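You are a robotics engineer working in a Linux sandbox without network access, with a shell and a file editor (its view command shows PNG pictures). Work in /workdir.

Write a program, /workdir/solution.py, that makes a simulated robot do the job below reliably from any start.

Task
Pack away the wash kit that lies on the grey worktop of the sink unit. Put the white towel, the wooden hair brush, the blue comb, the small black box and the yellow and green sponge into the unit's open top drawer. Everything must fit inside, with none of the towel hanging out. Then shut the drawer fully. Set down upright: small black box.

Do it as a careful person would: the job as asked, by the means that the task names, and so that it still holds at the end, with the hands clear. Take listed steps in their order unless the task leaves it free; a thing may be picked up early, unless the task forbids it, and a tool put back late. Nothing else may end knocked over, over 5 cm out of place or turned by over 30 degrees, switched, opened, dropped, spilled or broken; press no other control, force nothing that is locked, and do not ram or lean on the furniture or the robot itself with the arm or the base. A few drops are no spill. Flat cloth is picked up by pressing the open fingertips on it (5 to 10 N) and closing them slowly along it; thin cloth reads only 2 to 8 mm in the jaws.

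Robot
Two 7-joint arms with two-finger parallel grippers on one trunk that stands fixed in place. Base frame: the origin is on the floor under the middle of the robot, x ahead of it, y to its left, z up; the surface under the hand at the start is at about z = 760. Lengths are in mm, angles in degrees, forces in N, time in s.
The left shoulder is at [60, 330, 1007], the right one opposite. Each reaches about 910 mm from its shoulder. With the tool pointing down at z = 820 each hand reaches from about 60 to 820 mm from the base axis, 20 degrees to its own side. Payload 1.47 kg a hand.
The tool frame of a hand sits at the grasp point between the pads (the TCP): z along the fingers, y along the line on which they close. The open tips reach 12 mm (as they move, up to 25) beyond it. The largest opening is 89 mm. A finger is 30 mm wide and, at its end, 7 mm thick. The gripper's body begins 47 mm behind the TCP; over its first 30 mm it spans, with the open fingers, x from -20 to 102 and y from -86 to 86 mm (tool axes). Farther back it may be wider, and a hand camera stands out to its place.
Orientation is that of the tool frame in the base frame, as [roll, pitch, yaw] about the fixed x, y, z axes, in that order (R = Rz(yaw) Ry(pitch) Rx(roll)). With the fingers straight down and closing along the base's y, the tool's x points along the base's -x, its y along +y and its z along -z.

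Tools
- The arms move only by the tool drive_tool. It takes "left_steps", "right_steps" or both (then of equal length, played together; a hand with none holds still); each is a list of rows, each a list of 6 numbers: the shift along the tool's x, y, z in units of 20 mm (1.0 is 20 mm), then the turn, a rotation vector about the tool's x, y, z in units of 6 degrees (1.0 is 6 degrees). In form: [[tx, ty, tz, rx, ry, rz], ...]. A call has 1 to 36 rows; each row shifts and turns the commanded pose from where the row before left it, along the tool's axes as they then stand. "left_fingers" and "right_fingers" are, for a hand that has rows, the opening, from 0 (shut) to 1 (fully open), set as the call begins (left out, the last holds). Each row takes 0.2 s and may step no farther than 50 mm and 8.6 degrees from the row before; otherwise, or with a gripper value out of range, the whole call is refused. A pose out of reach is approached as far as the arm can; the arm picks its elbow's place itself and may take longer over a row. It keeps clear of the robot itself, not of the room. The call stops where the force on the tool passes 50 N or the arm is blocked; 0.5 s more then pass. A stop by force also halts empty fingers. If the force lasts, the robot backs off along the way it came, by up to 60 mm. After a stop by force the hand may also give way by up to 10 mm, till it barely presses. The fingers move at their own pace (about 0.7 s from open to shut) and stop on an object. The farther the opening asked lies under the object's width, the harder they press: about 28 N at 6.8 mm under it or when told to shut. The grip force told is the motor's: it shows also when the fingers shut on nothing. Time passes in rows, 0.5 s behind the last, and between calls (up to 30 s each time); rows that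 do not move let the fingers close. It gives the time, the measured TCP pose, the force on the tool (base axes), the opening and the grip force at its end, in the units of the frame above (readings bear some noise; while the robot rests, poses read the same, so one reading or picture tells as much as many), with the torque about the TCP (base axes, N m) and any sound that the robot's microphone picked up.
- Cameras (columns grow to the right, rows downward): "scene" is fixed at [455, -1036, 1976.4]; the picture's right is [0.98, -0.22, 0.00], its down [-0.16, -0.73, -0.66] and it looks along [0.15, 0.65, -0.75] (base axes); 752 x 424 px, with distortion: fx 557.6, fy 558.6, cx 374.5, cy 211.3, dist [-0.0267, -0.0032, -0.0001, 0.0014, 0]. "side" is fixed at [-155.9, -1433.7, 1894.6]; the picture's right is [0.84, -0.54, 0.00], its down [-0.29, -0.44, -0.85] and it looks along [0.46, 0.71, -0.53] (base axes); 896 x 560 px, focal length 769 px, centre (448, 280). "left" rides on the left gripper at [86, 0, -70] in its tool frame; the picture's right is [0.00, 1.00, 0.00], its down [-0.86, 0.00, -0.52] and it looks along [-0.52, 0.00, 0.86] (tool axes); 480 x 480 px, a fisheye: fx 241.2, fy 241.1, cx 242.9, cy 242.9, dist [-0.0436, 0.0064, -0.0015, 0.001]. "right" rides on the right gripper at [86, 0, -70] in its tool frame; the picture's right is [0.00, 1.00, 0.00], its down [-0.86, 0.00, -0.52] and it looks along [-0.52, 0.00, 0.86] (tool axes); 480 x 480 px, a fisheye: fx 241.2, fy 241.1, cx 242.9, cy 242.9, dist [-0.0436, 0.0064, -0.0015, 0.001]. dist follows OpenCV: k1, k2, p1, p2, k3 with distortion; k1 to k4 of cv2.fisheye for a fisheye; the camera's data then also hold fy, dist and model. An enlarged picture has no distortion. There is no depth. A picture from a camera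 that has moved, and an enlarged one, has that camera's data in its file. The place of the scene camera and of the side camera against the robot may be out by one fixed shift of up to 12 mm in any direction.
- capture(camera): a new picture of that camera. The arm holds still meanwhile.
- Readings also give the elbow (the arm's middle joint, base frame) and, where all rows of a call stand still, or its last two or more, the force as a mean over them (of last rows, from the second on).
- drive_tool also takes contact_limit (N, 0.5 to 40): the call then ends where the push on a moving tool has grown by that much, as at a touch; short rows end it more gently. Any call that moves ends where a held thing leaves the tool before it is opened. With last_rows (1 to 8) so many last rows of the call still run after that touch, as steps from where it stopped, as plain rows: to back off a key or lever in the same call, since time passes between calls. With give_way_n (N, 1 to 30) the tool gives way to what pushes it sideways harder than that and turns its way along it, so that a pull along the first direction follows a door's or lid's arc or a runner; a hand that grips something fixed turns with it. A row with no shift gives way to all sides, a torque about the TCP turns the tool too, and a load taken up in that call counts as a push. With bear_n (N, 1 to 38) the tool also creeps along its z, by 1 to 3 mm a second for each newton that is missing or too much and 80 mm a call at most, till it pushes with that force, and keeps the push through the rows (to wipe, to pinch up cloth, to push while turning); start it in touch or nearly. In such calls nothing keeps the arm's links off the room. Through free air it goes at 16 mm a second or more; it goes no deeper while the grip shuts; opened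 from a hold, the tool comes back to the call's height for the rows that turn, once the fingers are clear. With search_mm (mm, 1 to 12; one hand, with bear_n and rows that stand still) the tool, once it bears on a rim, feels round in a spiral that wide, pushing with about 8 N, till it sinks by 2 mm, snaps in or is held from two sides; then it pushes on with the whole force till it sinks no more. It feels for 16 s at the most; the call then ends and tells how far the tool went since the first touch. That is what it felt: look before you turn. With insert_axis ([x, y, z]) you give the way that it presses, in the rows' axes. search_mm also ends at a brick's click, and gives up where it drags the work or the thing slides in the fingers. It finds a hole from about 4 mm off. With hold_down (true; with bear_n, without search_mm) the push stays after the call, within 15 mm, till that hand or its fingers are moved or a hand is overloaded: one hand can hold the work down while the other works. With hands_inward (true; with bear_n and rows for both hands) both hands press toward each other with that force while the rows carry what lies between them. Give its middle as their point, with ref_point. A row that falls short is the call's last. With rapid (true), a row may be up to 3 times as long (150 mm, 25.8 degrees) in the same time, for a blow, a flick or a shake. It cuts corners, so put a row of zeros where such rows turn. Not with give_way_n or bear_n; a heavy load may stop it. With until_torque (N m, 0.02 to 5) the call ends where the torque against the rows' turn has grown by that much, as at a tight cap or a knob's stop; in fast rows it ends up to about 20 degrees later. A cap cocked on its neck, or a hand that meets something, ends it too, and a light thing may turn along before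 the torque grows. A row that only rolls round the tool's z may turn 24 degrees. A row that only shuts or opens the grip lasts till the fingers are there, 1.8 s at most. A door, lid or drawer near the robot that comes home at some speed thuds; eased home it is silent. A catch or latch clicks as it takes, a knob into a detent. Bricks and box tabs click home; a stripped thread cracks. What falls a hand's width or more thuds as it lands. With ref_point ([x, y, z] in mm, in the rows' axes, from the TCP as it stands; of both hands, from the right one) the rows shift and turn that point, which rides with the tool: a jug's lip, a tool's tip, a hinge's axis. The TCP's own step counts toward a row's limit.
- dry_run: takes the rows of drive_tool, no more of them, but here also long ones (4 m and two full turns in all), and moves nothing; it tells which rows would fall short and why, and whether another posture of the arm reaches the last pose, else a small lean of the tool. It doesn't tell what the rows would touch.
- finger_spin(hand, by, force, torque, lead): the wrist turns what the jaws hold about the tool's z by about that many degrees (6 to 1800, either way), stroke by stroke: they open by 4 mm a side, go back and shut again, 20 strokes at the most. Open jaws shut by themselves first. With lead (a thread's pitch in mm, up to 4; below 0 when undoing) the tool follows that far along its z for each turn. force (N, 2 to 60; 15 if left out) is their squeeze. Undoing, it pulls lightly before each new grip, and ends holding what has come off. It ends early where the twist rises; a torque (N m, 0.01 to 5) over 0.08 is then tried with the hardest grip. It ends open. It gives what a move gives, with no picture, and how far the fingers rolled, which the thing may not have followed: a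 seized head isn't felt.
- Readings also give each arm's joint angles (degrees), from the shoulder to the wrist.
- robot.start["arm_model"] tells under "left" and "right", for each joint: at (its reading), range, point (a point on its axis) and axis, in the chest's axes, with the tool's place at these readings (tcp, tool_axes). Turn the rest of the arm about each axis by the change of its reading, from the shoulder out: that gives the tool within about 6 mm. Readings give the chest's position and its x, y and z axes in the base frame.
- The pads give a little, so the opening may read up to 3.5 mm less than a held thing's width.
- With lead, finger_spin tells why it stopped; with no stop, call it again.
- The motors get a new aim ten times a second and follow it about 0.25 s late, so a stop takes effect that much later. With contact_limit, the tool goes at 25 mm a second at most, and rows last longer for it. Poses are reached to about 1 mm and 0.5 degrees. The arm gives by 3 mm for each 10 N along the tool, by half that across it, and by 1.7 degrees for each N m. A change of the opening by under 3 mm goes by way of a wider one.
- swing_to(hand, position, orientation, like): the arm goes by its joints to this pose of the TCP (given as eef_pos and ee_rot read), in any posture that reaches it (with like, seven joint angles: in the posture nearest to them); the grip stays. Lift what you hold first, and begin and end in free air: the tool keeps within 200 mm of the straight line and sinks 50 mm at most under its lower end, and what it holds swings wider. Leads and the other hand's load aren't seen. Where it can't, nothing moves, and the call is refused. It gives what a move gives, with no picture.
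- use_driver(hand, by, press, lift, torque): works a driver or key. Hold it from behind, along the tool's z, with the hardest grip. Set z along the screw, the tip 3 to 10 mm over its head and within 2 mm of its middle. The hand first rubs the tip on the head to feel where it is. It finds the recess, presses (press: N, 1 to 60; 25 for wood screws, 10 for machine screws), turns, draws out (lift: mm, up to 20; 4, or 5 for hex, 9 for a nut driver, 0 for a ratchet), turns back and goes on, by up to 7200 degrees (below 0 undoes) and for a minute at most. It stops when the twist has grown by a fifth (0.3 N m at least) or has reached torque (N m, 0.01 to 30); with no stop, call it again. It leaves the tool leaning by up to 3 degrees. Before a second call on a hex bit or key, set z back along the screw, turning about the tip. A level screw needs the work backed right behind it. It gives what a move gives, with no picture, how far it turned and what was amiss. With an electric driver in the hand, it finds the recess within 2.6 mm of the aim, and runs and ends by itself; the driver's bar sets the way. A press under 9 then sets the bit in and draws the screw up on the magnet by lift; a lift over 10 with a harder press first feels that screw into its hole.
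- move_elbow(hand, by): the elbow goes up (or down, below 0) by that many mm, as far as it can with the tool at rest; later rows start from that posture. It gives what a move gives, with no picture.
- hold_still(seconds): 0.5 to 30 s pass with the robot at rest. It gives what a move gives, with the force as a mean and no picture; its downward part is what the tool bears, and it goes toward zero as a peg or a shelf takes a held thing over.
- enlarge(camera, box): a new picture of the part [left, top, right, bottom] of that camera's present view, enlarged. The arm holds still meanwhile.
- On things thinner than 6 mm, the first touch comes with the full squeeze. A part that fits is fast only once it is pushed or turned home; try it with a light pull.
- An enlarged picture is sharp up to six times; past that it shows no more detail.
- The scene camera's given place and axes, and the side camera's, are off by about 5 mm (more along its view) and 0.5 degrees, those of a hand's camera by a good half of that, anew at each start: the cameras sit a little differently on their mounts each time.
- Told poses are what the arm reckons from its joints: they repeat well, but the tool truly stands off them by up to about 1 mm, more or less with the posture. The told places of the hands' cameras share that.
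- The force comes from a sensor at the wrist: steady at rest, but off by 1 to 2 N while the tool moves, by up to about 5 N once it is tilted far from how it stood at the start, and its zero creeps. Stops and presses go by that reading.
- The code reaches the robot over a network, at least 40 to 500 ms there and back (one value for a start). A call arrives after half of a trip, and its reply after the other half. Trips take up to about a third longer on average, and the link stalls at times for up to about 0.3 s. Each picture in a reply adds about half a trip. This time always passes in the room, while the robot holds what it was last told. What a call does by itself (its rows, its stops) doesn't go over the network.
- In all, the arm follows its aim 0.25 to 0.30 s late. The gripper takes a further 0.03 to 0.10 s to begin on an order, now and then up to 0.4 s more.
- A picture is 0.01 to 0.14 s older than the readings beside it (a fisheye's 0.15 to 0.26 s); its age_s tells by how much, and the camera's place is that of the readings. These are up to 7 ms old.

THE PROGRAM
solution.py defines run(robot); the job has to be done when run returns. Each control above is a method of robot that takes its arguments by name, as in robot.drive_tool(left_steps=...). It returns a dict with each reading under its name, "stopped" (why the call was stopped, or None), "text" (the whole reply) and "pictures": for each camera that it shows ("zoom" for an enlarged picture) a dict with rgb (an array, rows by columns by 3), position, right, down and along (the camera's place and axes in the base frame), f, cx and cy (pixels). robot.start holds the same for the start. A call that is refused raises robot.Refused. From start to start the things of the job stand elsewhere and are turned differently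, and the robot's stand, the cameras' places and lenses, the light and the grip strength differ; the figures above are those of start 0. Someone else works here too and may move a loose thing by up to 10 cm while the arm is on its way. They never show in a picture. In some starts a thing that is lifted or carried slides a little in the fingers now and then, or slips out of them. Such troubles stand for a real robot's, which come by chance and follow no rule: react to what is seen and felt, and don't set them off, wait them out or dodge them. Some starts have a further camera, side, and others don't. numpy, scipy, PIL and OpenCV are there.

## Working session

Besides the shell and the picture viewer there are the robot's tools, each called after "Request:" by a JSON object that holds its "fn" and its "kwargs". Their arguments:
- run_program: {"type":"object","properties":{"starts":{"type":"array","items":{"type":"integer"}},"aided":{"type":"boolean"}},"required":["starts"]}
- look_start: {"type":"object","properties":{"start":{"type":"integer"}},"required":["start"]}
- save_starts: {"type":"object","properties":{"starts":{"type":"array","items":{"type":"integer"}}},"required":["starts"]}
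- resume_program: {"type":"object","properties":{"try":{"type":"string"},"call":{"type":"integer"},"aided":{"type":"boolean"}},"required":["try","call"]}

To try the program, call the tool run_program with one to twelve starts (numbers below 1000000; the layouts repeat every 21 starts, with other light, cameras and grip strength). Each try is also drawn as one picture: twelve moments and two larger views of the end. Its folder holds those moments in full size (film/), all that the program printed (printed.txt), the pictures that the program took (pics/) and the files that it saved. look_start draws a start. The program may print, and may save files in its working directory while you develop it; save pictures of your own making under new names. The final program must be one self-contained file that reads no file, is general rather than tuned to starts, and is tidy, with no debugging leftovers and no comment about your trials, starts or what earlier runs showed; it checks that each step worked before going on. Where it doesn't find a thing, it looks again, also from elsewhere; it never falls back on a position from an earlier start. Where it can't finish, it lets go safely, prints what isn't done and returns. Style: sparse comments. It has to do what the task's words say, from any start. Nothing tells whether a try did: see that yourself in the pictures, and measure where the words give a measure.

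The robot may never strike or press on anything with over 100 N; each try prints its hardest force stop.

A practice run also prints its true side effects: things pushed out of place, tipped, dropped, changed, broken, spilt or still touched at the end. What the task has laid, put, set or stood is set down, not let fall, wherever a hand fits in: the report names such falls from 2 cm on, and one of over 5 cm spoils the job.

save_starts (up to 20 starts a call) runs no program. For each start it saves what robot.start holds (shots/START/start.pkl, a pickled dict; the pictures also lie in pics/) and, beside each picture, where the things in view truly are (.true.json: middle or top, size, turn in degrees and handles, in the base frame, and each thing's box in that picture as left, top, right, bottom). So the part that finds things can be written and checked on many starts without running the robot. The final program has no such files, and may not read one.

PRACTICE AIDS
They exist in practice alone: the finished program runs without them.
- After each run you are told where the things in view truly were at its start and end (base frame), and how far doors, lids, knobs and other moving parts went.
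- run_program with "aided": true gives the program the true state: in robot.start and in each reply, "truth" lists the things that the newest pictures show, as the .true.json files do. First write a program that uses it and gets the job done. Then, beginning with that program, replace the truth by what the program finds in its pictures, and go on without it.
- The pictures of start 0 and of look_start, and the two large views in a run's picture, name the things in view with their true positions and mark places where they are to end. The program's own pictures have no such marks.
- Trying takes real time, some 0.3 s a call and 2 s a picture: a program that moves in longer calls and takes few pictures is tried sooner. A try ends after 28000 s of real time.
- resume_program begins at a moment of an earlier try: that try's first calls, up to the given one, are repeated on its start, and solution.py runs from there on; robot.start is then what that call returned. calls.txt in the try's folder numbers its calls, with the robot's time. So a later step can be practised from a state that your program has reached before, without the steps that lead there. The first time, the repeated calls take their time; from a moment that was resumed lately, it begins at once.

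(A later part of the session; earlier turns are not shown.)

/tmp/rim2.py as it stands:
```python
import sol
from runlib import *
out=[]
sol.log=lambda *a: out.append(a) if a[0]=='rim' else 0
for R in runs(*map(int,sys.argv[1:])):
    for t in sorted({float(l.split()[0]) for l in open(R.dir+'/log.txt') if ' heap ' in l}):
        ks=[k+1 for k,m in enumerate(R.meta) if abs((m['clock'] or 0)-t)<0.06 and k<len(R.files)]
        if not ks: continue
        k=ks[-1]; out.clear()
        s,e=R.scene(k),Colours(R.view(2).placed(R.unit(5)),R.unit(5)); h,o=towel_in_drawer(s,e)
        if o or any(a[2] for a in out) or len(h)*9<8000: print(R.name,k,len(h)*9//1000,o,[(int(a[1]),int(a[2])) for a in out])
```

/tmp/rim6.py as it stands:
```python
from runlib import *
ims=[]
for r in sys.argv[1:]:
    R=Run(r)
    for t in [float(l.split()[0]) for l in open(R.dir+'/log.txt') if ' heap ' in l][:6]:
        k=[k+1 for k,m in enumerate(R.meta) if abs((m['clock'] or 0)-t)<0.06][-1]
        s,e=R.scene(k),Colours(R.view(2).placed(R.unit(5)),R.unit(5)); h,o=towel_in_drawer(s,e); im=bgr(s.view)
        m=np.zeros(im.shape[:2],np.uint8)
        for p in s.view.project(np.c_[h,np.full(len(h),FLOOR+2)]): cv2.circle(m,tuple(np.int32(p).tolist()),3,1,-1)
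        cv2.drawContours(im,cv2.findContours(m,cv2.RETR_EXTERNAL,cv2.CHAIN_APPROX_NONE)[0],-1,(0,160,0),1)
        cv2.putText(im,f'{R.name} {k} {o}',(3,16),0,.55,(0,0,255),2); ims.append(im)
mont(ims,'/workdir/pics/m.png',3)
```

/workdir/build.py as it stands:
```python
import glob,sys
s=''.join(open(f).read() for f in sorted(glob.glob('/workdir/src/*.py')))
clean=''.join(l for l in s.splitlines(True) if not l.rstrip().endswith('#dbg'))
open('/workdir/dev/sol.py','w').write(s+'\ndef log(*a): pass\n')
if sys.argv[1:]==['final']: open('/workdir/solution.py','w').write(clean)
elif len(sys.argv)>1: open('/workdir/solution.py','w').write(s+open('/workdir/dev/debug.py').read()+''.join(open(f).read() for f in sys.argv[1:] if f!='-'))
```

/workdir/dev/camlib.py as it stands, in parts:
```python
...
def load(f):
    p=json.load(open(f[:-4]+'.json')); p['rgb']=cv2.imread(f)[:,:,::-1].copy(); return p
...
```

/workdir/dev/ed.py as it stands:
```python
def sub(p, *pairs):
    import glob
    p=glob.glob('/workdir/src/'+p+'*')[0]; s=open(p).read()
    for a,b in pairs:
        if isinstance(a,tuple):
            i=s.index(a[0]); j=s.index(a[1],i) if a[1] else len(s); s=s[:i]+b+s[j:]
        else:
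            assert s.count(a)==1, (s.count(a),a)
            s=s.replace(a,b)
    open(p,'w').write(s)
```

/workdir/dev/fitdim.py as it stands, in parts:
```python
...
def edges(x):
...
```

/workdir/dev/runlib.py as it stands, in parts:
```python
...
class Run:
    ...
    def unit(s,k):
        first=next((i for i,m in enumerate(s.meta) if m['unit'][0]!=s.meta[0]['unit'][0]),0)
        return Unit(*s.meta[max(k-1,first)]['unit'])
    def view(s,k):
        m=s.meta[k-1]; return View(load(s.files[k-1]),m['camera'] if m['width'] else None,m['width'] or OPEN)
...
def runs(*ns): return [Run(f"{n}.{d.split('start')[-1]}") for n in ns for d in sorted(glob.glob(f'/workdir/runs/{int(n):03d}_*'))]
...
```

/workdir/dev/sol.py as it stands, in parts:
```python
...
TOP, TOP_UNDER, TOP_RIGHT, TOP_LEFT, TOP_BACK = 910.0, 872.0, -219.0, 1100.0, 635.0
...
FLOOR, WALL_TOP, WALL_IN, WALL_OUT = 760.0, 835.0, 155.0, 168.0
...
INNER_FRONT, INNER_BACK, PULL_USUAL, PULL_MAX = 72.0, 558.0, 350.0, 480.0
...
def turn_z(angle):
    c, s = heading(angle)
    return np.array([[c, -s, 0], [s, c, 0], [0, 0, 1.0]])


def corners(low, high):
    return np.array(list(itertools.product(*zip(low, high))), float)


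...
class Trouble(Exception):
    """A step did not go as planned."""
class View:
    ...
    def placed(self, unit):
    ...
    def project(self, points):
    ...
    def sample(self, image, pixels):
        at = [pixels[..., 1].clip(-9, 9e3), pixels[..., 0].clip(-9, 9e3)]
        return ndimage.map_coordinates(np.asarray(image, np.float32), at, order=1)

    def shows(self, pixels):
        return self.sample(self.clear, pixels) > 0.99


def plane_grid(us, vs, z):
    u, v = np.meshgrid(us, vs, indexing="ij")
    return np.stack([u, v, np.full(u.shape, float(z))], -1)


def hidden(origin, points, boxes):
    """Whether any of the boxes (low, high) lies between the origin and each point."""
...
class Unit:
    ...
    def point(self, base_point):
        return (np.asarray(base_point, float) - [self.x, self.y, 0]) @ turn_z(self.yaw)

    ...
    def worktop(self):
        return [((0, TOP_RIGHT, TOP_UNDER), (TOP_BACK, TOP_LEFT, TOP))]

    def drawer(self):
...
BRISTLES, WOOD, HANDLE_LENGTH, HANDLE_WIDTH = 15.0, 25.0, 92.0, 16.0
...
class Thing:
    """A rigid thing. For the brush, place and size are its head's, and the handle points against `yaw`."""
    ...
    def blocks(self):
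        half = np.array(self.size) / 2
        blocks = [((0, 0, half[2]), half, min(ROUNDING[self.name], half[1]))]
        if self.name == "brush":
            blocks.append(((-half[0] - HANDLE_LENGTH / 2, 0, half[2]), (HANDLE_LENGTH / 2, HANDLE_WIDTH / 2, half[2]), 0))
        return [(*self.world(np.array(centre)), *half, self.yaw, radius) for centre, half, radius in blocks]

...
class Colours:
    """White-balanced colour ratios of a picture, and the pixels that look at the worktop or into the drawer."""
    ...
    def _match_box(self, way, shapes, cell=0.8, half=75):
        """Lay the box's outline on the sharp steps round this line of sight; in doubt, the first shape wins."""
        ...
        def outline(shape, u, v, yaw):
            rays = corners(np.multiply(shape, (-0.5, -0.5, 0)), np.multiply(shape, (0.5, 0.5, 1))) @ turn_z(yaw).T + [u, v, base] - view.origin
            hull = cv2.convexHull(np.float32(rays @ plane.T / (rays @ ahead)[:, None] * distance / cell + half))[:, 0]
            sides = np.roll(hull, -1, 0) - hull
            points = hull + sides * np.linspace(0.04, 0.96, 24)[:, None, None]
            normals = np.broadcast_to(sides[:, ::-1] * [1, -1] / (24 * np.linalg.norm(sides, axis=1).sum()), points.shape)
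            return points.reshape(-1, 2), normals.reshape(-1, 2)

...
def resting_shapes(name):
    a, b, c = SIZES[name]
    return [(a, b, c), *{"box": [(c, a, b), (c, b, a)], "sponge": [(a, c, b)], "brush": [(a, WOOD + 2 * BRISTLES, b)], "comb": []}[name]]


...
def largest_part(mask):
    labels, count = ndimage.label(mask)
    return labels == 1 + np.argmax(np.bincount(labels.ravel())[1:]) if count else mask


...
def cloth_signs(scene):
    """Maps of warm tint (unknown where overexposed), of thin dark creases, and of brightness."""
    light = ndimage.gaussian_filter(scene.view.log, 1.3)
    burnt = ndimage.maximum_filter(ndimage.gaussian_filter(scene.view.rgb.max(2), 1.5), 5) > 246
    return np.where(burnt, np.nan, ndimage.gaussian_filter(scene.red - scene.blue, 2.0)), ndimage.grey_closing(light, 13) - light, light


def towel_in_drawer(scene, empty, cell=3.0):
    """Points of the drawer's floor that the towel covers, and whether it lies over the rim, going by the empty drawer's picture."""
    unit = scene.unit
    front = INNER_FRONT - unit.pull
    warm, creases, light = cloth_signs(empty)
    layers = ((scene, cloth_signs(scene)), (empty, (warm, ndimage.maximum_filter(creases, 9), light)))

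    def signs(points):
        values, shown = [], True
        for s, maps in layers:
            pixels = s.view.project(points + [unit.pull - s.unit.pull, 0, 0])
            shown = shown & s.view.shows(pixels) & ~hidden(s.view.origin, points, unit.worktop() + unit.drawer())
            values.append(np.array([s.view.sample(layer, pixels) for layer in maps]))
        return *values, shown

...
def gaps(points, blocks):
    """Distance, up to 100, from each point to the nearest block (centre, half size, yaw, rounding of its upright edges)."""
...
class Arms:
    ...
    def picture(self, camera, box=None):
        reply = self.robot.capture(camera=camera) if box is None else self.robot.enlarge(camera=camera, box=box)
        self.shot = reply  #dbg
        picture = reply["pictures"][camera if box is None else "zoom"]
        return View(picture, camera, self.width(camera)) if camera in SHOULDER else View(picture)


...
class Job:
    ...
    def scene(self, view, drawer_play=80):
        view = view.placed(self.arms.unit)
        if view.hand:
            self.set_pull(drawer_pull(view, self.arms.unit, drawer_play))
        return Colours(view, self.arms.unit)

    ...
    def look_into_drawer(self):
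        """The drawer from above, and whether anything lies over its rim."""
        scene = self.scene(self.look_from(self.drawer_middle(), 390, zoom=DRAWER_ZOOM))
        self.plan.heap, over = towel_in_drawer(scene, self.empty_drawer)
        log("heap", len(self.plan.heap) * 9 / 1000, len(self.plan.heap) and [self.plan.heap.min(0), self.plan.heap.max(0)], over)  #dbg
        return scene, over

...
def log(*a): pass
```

View /workdir/pics/m.png

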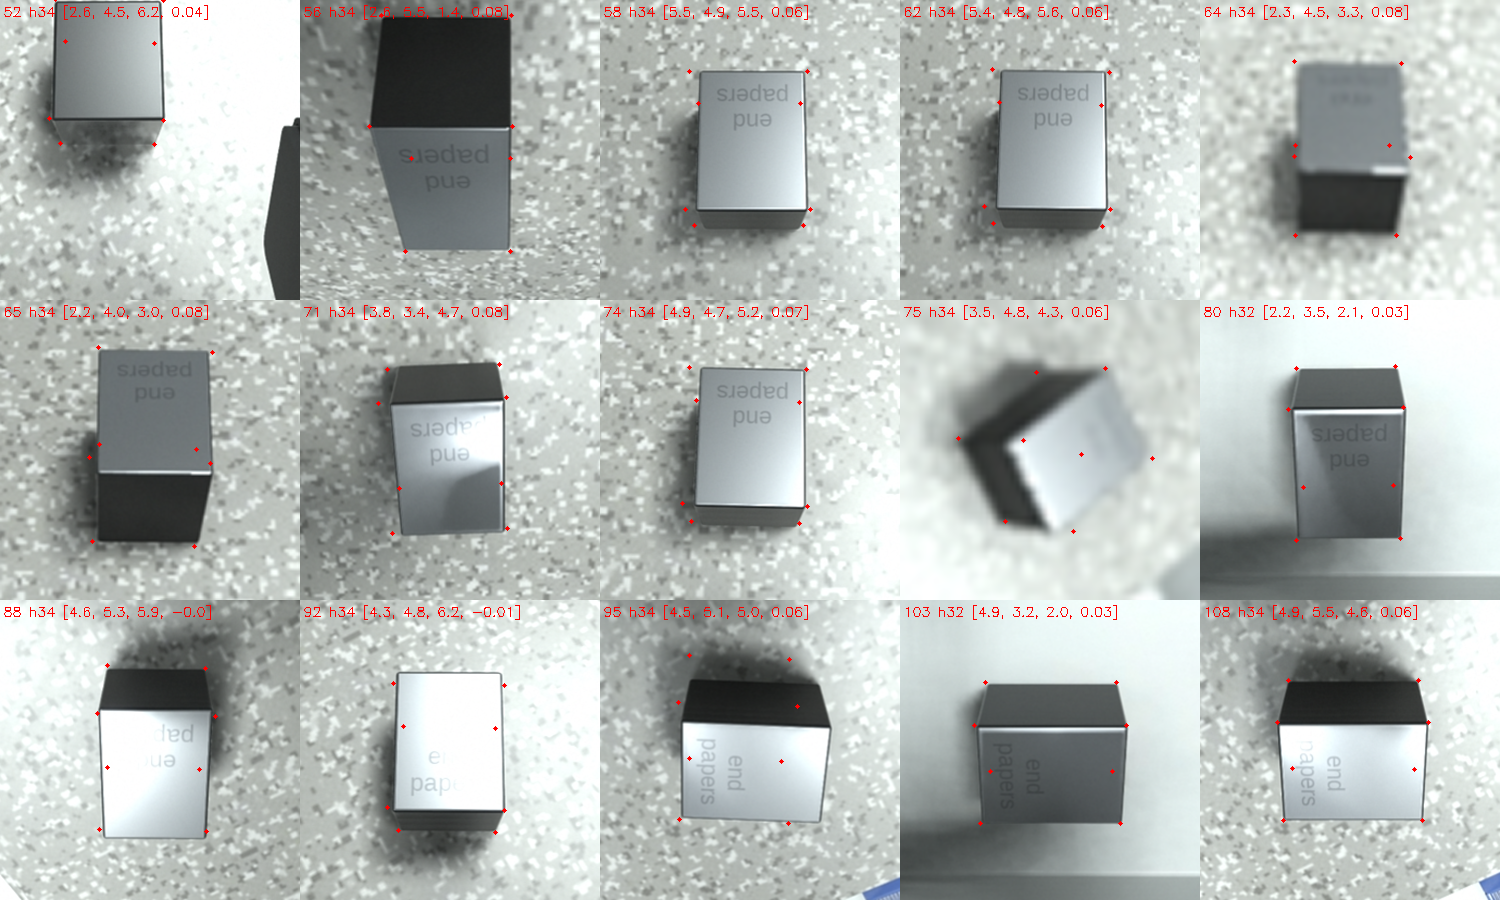

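```bash
cd /workdir/dev; cp sol.py /tmp/sol_old.py; python3 - <<'E'
from ed import sub
sub('40',(("        def outline(shape, u, v, yaw):","        fits = []\n        for shape in shapes:"),'''        def edges(shape, u, v, yaw):
            """Points and normals, edge by edge, of the outline and of the top's other edges; which are the outline's, and the top's."""
            rays = corners(np.multiply(shape, (-0.5, -0.5, 0)), np.multiply(shape, (0.5, 0.5, 1))) @ turn_z(yaw).T + [u, v, base] - view.origin
            flat = np.float32(rays @ plane.T / (rays @ ahead)[:, None] * distance / cell + half)
            hull = cv2.convexHull(flat, returnPoints=False)[:, 0].tolist()
            pairs = list(zip(hull, hull[1:] + hull[:1]))
            pairs = np.array(pairs + [pair for pair in ((1, 3), (3, 7), (7, 5), (5, 1)) if pair not in pairs and pair[::-1] not in pairs])
            sides, outer = flat[pairs[:, 1]] - flat[pairs[:, 0]], np.arange(len(pairs)) < len(hull)
            points = flat[pairs[:, 0]] + sides * np.linspace(0.04, 0.96, 24)[:, None, None]
            return points, sides[:, ::-1] * [1, -1] / np.linalg.norm(sides[outer], axis=1).sum(), outer, (pairs % 2).all(1)

        def misfit(p, shape, inner_weight=INNER_EDGES):
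            points, normals, outer, top = edges(shape, *p)
            *steps, seen = (ndimage.map_coordinates(layer, points.T, order=1).mean(1) for layer in (slope[..., 0], slope[..., 1], shown))
            match = np.sum(np.transpose(steps) * normals, 1)
            match = np.where(top, np.maximum(match, -np.where(outer, 0.8, 1) * match), match)  # the glossy top may mirror a lamp
            return 1 - match @ np.where(outer, 1, inner_weight) / (0.25 + 0.75 * seen[outer] @ np.linalg.norm(normals[outer], axis=1))

'''),
(("                points, normals = outline(shape, *middle[:2], yaw)","                _, score, _, (col, row)"),'''                points, normals, outer, _ = edges(shape, *middle[:2], yaw)
                stencil = np.zeros((2 * half - 59, 2 * half - 59, 2), np.float32)
                np.add.at(stencil, tuple(np.round(points[:, outer] - 30).astype(int).clip(0, len(stencil) - 1).T), normals[outer, None])
'''),
(("                error = 0.6 * pixel + 10 * fit.fun + (0.4","        inner, outer = ((points"),'''                blur = 0.6 * pixel + (0.4 + 0.6 * pixel) * (shape != shapes[0])
                fits.append((blur + 10 * fit.fun, Thing("box", fit.x[:2], fit.x[2], base, shape, blur + 10 * misfit(fit.x, shape, 0))))
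        best = min(fits, key=lambda fit: fit[0])[1]
        self.dbg = [round(float(min(f[0] for f in fits if f[1].size == sh)), 1) for sh in shapes]  #dbg
        points, _, outer, _ = edges(best.size, *best.place, best.yaw)
        points = points[:, outer].reshape(-1, 2)
'''),
("BRISTLES, WOOD,","INNER_EDGES = 1.0\nBRISTLES, WOOD,"))
E
cd ..; python3 build.py; cd dev; cat > t_box.py <<'E'
from runlib import *
import sol
sys.path.append('/tmp'); import sol_old
mode=sys.argv[1]
if mode!='old': sol.INNER_EDGES=float(mode)
res=[]
for R in runs(*map(int,sys.argv[2:])):
    for k in range(5,len(R)+1):
        T={t['name']:t for t in R.meta[k-1]['truth'] or []}.get('small black box')
        if not T or not R.meta[k-1]['width'] or R.meta[k-1]['width']<40: continue
        u=R.unit(k); c=u.point(T['centre']); v=R.view(k).placed(u); d=np.linalg.norm(c-v.origin)
        base=TOP if c[2]>880 else FLOOR
        if d>300 or c[2]-base>23 or not v.shows(v.project(c)[None])[0]: continue
        tilt=T.get('tilt') or 0; stands=abs(tilt-90)>45; zoom=v.model!='fisheye'
        if stands and not zoom and k%2: continue
        s=Colours(v,u); f=(sol_old.Colours if mode=='old' else Colours)._match_box(s,c-v.origin+[2,-2,0],resting_shapes('box'))
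        res.append((R.name,k,zoom,stands,f and (f.stands==stands,np.linalg.norm(f.place-c[:2]),f.error)))
pickle.dump(res,open(f'/tmp/box_{mode}.pkl','wb'))
for zoom in (0,1):
  for st in (1,0):
    r=[x for x in res if x[2]==zoom and x[3]==st]; g=[x[4] for x in r if x[4]]
    print(mode,'zoom',zoom,'stands',st,len(r),'none',len(r)-len(g),'wrong',sum(not x[0] for x in g),'wrong&e<3.5',sum(not x[0] and x[2]<3.5 for x in g),'d>4',sum(x[1]>4 for x in g),'e>3.5',sum(x[2]>3.5 for x in g),'med d %.1f e %.1f'%(np.median([x[1] for x in g]),np.median([x[2] for x in g])))
E
export OMP_NUM_THREADS=1; (python3 t_box.py old 27 28 31 33 > /tmp/o0 2>&1 &  python3 t_box.py 1.0 27 28 31 33 > /tmp/o1 2>&1; wait); cat /tmp/o0 /tmp/o1
```

```text
old zoom 0 stands 1 106 none 2 wrong 4 wrong&e<3.5 0 d>4 3 e>3.5 13 med d 1.5 e 1.3
old zoom 0 stands 0 163 none 14 wrong 51 wrong&e<3.5 29 d>4 14 e>3.5 49 med d 1.9 e 2.7
old zoom 1 stands 1 105 none 0 wrong 1 wrong&e<3.5 1 d>4 1 e>3.5 0 med d 1.6 e 0.6
old zoom 1 stands 0 115 none 0 wrong 22 wrong&e<3.5 16 d>4 11 e>3.5 26 med d 2.0 e 2.1
1.0 zoom 0 stands 1 106 none 3 wrong 3 wrong&e<3.5 0 d>4 3 e>3.5 12 med d 1.6 e 1.4
1.0 zoom 0 stands 0 163 none 5 wrong 14 wrong&e<3.5 6 d>4 10 e>3.5 59 med d 1.4 e 3.0
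1.0 zoom 1 stands 1 105 none 0 wrong 0 wrong&e<3.5 0 d>4 0 e>3.5 0 med d 1.6 e 0.7
1.0 zoom 1 stands 0 115 none 0 wrong 7 wrong&e<3.5 3 d>4 8 e>3.5 16 med d 1.8 e 2.2
```

```bash
cd /workdir/dev; export OMP_NUM_THREADS=1; (python3 t_box.py 1.5 27 28 31 33 > /tmp/o0 2>&1 &  python3 t_box.py 2.2 27 28 31 33 > /tmp/o1 2>&1; wait); cat /tmp/o0 /tmp/o1; python3 - <<'E'
import pickle,numpy as np
for m in ('1.0','1.5'):
    print(m,[(r[0],r[1],int(r[3]),int(r[4][0]),round(float(r[4][1])),round(float(r[4][2]),1)) for r in pickle.load(open(f'/tmp/box_{m}.pkl','rb')) if r[2] and r[4] and (not r[4][0] or r[4][1]>4)])
E
```

```text
1.5 zoom 0 stands 1 106 none 3 wrong 4 wrong&e<3.5 0 d>4 3 e>3.5 12 med d 1.6 e 1.4
1.5 zoom 0 stands 0 163 none 6 wrong 11 wrong&e<3.5 4 d>4 12 e>3.5 61 med d 1.4 e 3.0
1.5 zoom 1 stands 1 105 none 0 wrong 0 wrong&e<3.5 0 d>4 0 e>3.5 0 med d 1.6 e 0.7
1.5 zoom 1 stands 0 115 none 0 wrong 9 wrong&e<3.5 3 d>4 11 e>3.5 17 med d 1.8 e 2.2
2.2 zoom 0 stands 1 106 none 3 wrong 5 wrong&e<3.5 0 d>4 4 e>3.5 12 med d 1.6 e 1.6
2.2 zoom 0 stands 0 163 none 6 wrong 14 wrong&e<3.5 4 d>4 14 e>3.5 62 med d 1.4 e 3.1
2.2 zoom 1 stands 1 105 none 0 wrong 0 wrong&e<3.5 0 d>4 0 e>3.5 0 med d 1.6 e 0.8
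2.2 zoom 1 stands 0 115 none 0 wrong 10 wrong&e<3.5 3 d>4 12 e>3.5 18 med d 1.8 e 2.3
1.0 [('27.1', 57, 0, 1, 4, 1.4), ('27.3', 75, 0, 0, 8, 3.0), ('31.23', 63, 0, 0, 4, 3.6), ('33.24', 58, 0, 0, 7, 4.4), ('33.24', 62, 0, 0, 7, 4.6), ('33.24', 74, 0, 0, 6, 4.1), ('33.24', 166, 0, 0, 6, 3.5), ('33.24', 210, 0, 0, 6, 3.5)]
1.5 [('27.1', 57, 0, 1, 4, 1.4), ('27.3', 75, 0, 0, 8, 3.0), ('27.5', 38, 0, 1, 4, 2.9), ('31.23', 63, 0, 0, 4, 3.6), ('33.24', 58, 0, 0, 7, 4.4), ('33.24', 62, 0, 0, 7, 4.7), ('33.24', 74, 0, 0, 6, 4.2), ('33.24', 166, 0, 0, 6, 3.5), ('33.24', 170, 0, 0, 5, 3.8), ('33.24', 210, 0, 0, 6, 3.5), ('33.24', 213, 0, 0, 6, 3.5)]
```

```bash
cd /workdir/dev; python3 - <<'E'
from ed import sub
sub('40',("INNER_EDGES = 1.0\n",""),("inner_weight=INNER_EDGES","inner_weight=1"))
sub('45',('''    warmer, creased, _ = now - before
    tints = warmer[shown & np.isfinite(warmer)]
    cast = np.percentile(tints, 25) if len(tints) > 1500 else np.nan
''','''    warmer, creased, _ = now - before
    us, vs = np.arange(front, -12, cell), np.arange(-WALL_IN, WALL_IN, cell)
    walls = np.vstack([plane_grid(us, [-WALL_IN, WALL_IN], 812).reshape(-1, 3), plane_grid([front], vs, 812)[0]])
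    now, before, seen = signs(walls)
    tints = (now - before)[0][seen & np.isfinite(now - before)[0]]
    cast = np.median(tints) if len(tints) else np.nan
'''),('''    us, vs = np.arange(front, -12, cell), np.arange(-WALL_IN, WALL_IN, cell)
    rims =''','''    rims ='''),
('''        log("rim", near.sum(), (near & covered).sum())  #dbg''','''        log("rim", near.sum(), (near & covered).sum(), (near & (warm[0] - was_warm[0] - cast > 0.02)).sum(), (near & shown[1] & (was_step > 0.12) & (np.abs(step) < 0.4 * was_step)).sum(), (near & shown[1] & (was_step > 0.12)).sum())  #dbg'''))
E
cd ..; python3 build.py; cd dev; sed -i 's/\[(int(a\[1\]),int(a\[2\])) for a in out\]/[tuple(map(int,a[1:])) for a in out]/' /tmp/rim2.py;  PYTHONPATH=.:/tmp:$PYTHONPATH python3 /tmp/rim2.py 20 21 22 23 25 26 27 28 31 32 33 | grep -v "\[\]"; PYTHONPATH=.:/tmp:$PYTHONPATH python3 /tmp/rim6.py 33.24 31.23
```

```text
23.79 38 35 False [(79, 0, 0, 0, 79), (54, 5, 0, 5, 46), (48, 0, 0, 0, 47)]
26.121 27 34 False [(60, 0, 0, 0, 60), (54, 2, 0, 2, 46), (56, 0, 0, 0, 55)]
27.1 96 46 False [(89, 0, 0, 0, 89), (58, 1, 0, 1, 43), (43, 0, 0, 0, 42)]
28.123 31 30 False [(60, 0, 0, 0, 60), (54, 1, 0, 1, 47), (0, 0, 0, 0, 0)]
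32.13 9 2 True [(0, 0, 0, 0, 0), (51, 46, 46, 40, 50), (0, 0, 0, 0, 0)]
32.23 8 4 True [(0, 0, 0, 0, 0), (74, 42, 41, 21, 54), (0, 0, 0, 0, 0)]
32.24 9 10 True [(0, 0, 0, 0, 0), (0, 0, 0, 0, 0), (59, 10, 0, 10, 59)]
```

View /workdir/pics/m.png

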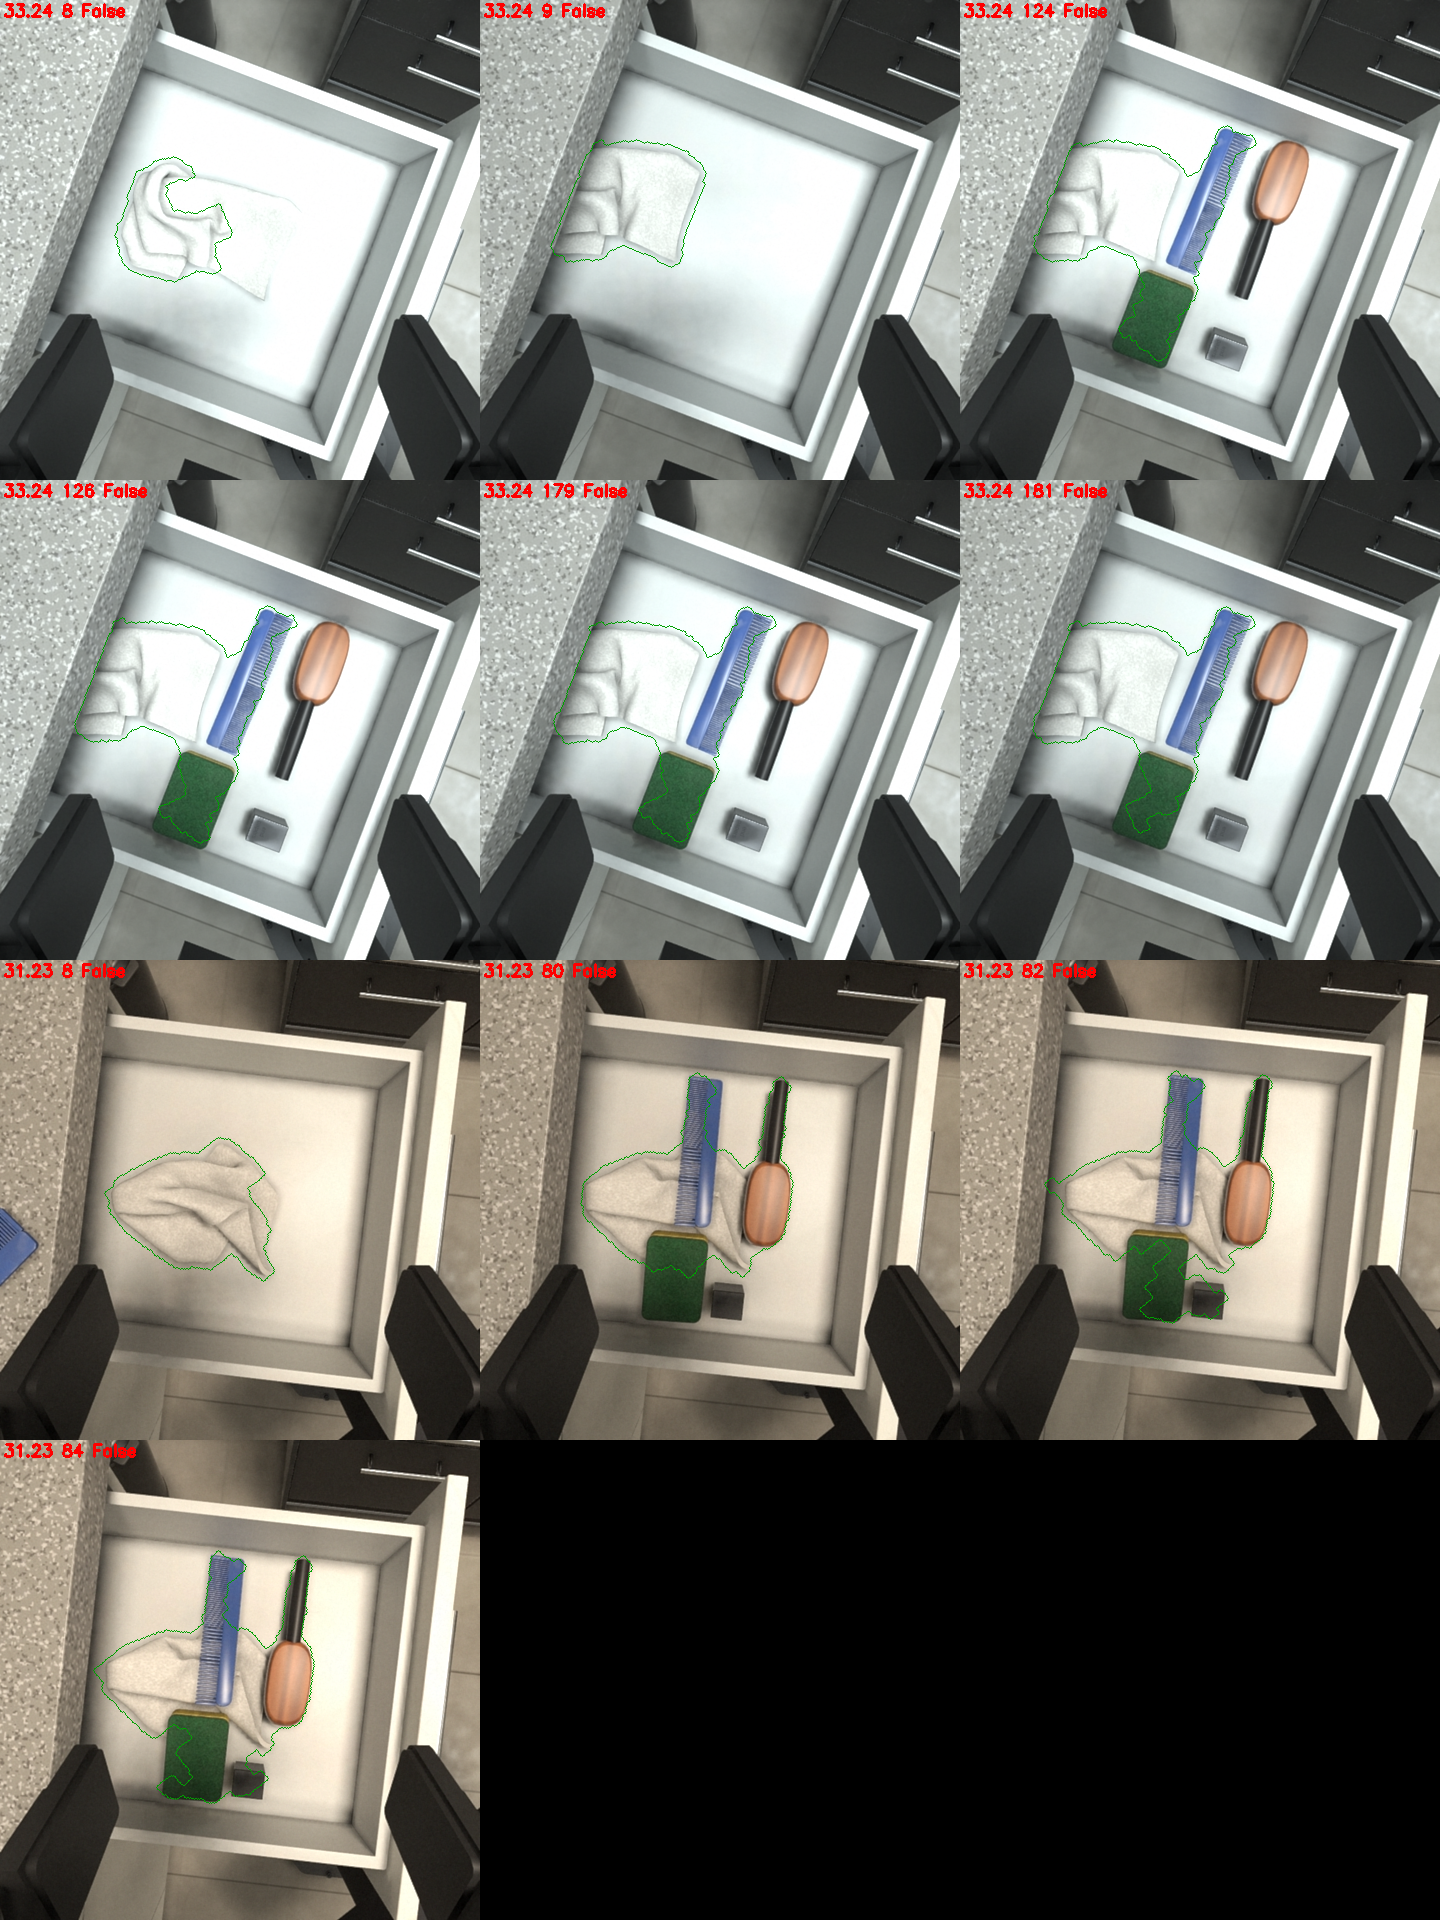

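```bash
cd /workdir/dev; python3 - <<'E'
from ed import sub
sub('45',(("def towel_in_drawer(",None),'''def towel_in_drawer(scene, empty, things, cell=3.0):
    """Points of the drawer's floor that the towel covers, and whether it lies over the rim, going by the empty drawer's picture."""
    unit = scene.unit
    front = INNER_FRONT - unit.pull
    us, vs = np.arange(front, -12, cell), np.arange(-WALL_IN, WALL_IN, cell)
    warm, creases, light = cloth_signs(empty)
    layers = ((scene, cloth_signs(scene)), (empty, (warm, ndimage.maximum_filter(creases, 9), light)))

    def signs(points):
        values, shown = [], True
        for s, maps in layers:
            pixels = s.view.project(points + [unit.pull - s.unit.pull, 0, 0])
            shown = shown & s.view.shows(pixels) & ~hidden(s.view.origin, points, unit.worktop() + unit.drawer())
            values.append(np.array([s.view.sample(layer, pixels) for layer in maps]))
        return *values, shown

    walls = np.vstack([*plane_grid(us, [-WALL_IN, WALL_IN], WALL_TOP - 23), *plane_grid([front], vs, WALL_TOP - 23)])
    now, before, shown = signs(walls)
    tints = (now - before)[0, shown & np.isfinite(now + before)[0]]
    cast = np.median(tints) if len(tints) else np.nan
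    grid = plane_grid(np.arange(front + 4, 60, cell), np.arange(-WALL_IN + 4, WALL_IN - 3, cell), FLOOR + 2)
    now, before, shown = signs(grid)
    if shown.mean() < 0.2:
        raise Trouble("the drawer is hidden")
    shown &= gaps(grid, [part for thing in things for part in thing.blocks()]) > 14
    warmer, creased, _ = now - before
    marks = ndimage.binary_opening(shown & (warmer - cast > 0.018), iterations=2) | shown & (creased > 0.025)
    patch = ndimage.binary_fill_holes(ndimage.binary_closing(np.pad(marks, 4), iterations=4))[4:-4, 4:-4]
    patch = largest_part(ndimage.binary_opening(patch, iterations=2))
    if patch.sum() * cell ** 2 < 600:
        return np.zeros((0, 2)), False
    heap = grid[patch][:, :2]
    rims = [plane_grid(us, [side * (WALL_OUT - 6), side * (WALL_OUT + 5)], WALL_TOP + 2).swapaxes(0, 1) for side in (-1, 1)]
    over = False
    for rim in [*rims, plane_grid([front - 6, front + 4], vs, WALL_TOP + 2)]:
        (warm, _, light), (was_warm, _, was_light), shown = signs(rim)
        step, was_step = light[0] - light[1], was_light[0] - was_light[1]
        edge_gone = shown[1] & (was_step > 0.2) & (np.abs(step) < 0.4 * was_step)
        near = shown[0] & (cKDTree(heap).query(rim[0, :, :2])[0] < 70)
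        over |= np.sum(near & (edge_gone | (warm[0] - was_warm[0] - cast > 0.02))) * cell > 22
        log("rim", near.sum(), np.sum(near & edge_gone), np.sum(near & (warm[0] - was_warm[0] - cast > 0.02)))  #dbg
    return heap, over
'''))
sub('70',("towel_in_drawer(scene, self.empty_drawer)","towel_in_drawer(scene, self.empty_drawer, self.plan.things.values())"))
E
cd ..; python3 build.py; cd dev; sed -i 's/towel_in_drawer(s,e)/towel_in_drawer(s,e,[])/' /tmp/rim2.py /tmp/rim6.py; sed -i 's/any(a\[2\] for a in out)/any(a[2] or a[3] for a in out)/' /tmp/rim2.py; PYTHONPATH=.:/tmp:$PYTHONPATH python3 /tmp/rim2.py 20 21 22 23 25 26 27 28 31 32 33 | grep -v "\[\]"; for s in 33 7 13; do ./L 33.$s 130 | sed -n '/INVERTED/,$p' | grep -E "label|box up|move|not|pushed"; echo; done
```

```text
32.13 9 2 True [(0, 0, 0), (51, 40, 46), (0, 0, 0)]
32.23 8 4 True [(0, 0, 0), (74, 21, 41), (0, 0, 0)]
32.24 9 10 True [(0, 0, 0), (0, 0, 0), (59, 10, 0)]
372.7 label (19 17)
372.7 box up None
376.6 move box (-189 100 791 90 0.0 0.0) 60 52 (75 20 941 -0.0 0.0 0.0) 5
401.7 label (14 58)
401.7 box up (-0.0 -0.0 -1.0)
409.7 move box (78 35 941 -90 50 0.0) 56 65 (75 9.4 941 -90 -40 0.0) 4
455.2 move box (75 34 941 -90 50 0.0) 56 65 (75 6.4 944 -90 -40 0.0) 4
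465.1 not confirmed
467.8 move box (75 34 941 -90 50 0.0) 56 65 (75 6.4 944 -90 -40 0.0) 4
507.7 move box (74 20 941 -0.8 0.0 0.0) 60 12 (75 20 941 -60 0.0 0.0) 4
537.4 move box (76 17 941 30 0.0 0.0) 56 12 (75 20 941 -30 0.0 0.0) 4
560.5 move box (75 19 941 -30 0.0 0.0) 56 12 (-131 120 791 -90 0.0 0.0) 5
592.2 move sponge (91 255 936 20 0.0 0.0) 86 12 (-113 44 786 90 0.0 0.0) 5
683.8 pushed (-1.9 -142 790 30 75 0.4) (-3.0 1.4 0.0) None False
686.9 pushed 4.5 (-2.8 0.3 0.0) stopped in row 13 (right hand): the forc True

311.3 label (16 13)
315.3 label (17 79)
315.3 box up (-0.0 -0.0 -1.0)
318.8 move box (-191 101 791 -89 0.0 0.0) 60 52 (75 20 941 -90 0.0 0.0) 5
342.9 label (18 14)
346.9 label (17 80)
346.9 box up (-0.0 -0.0 -1.0)
354.8 move box (-191 103 791 -88 0.0 0.0) 60 52 (75 20 941 -90 0.0 0.0) 5
385.7 move box (60 18 941 -0.4 50 0.0) 56 65 (84 25 941 30 -40 0.0) 4
419.9 move box (62 12 941 30 50 0.0) 56 65 (87 27 944 30 -40 0.0) 4
426.7 not confirmed
429.4 move box (62 11 941 30 50 0.0) 56 65 (87 27 944 30 -40 0.0) 4
465.9 move box (71 20 941 -60 0.0 0.0) 60 12 (-190 100 791 -90 0.0 0.0) 5
498.6 move sponge (52 282 936 -26 0.0 0.0) 86 12 (-112 94 786 -90 0.0 0.0) 5
546.9 pushed (-75 1.4 857 -90 0.2 30) (-2.5 -0.1 -0.2) None False
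546.9 pushed 985 (-2.5 -0.1 -0.2) None False
566.3 pushed (-2.6 141 790 -30 75 0.1) (-2.3 -1.7 -0.3) None False
569.9 pushed 0.0 (-0.9 0.3 1.0) stopped in row 15 (left hand): the force True

385.9 label (17 16)
389.2 label (19 70)
389.2 box up (-0.0 -0.0 -1.0)
392.1 move box (-191 101 791 90 0.0 0.0) 60 52 (75 20 941 30 0.0 0.0) 5
399.2 not confirmed
401.9 move box (-191 101 791 90 0.0 0.0) 60 52 (75 20 941 -30 0.0 0.0) 5
441.0 move box (71 6.6 941 60 50 0.0) 56 65 (75 31 941 90 -40 0.0) 4
474.6 move box (74 17 942 0.5 5.0 0.0) 66 12 (74 21 942 -30 5.0 0.0) 4
504.7 move box (69 8.3 941 60 50 0.0) 56 65 (75 34 944 90 -40 0.0) 4
538.8 move box (74 20 942 0.6 5.0 0.0) 60 12 (74 21 942 -60 5.0 0.0) 4
571.2 move box (75 20 942 30 5.0 0.0) 56 12 (-131 99 792 90 5.0 0.0) 5
603.4 move sponge (101 308 939 32 15 0.0) 86 12 (73 20 939 -0.0 15 0.0) 4
625.9 move sponge (74 21 937 0.2 5.0 0.0) 86 12 (75 21 937 -60 5.0 0.0) 4
650.0 move sponge (75 20 937 -60 5.0 0.0) 86 12 (74 20 937 -0.0 5.0 0.0) 4
674.0 move sponge (74 20 937 0.4 5.0 0.0) 86 12 (-84 35 787 -60 5.0 0.0) 5
763.4 pushed (-3.5 -144 789 30 75 -0.4) (-0.8 0.5 -0.2) None False
766.4 pushed 25 (-2.1 0.1 0.7) stopped in row 12 (right hand): the forc True
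```

```bash
cd /workdir; ls; wc -l src/*.py; cat build.py; ls runs 2>/dev/null | tail -5
```

```text
__pycache__
build.py
dev
mont.py
pics
runs
shots
solution.py
src
start0
summ.py
summ2.py
    75 src/10_models.py
   105 src/20_camera.py
   160 src/30_unit.py
   318 src/40_things.py
    41 src/43_label.py
    85 src/45_cloth.py
   220 src/50_arms.py
   433 src/60_plan.py
   465 src/70_job.py
  1902 total
import glob,sys
s=''.join(open(f).read() for f in sorted(glob.glob('/workdir/src/*.py')))
clean=''.join(l for l in s.splitlines(True) if not l.rstrip().endswith('#dbg'))
open('/workdir/dev/sol.py','w').write(s+'\ndef log(*a): pass\n')
if sys.argv[1:]==['final']: open('/workdir/solution.py','w').write(clean)
elif len(sys.argv)>1: open('/workdir/solution.py','w').write(s+open('/workdir/dev/debug.py').read()+''.join(open(f).read() for f in sys.argv[1:] if f!='-'))
032_start5
033_start13
033_start24
033_start33
033_start7
```

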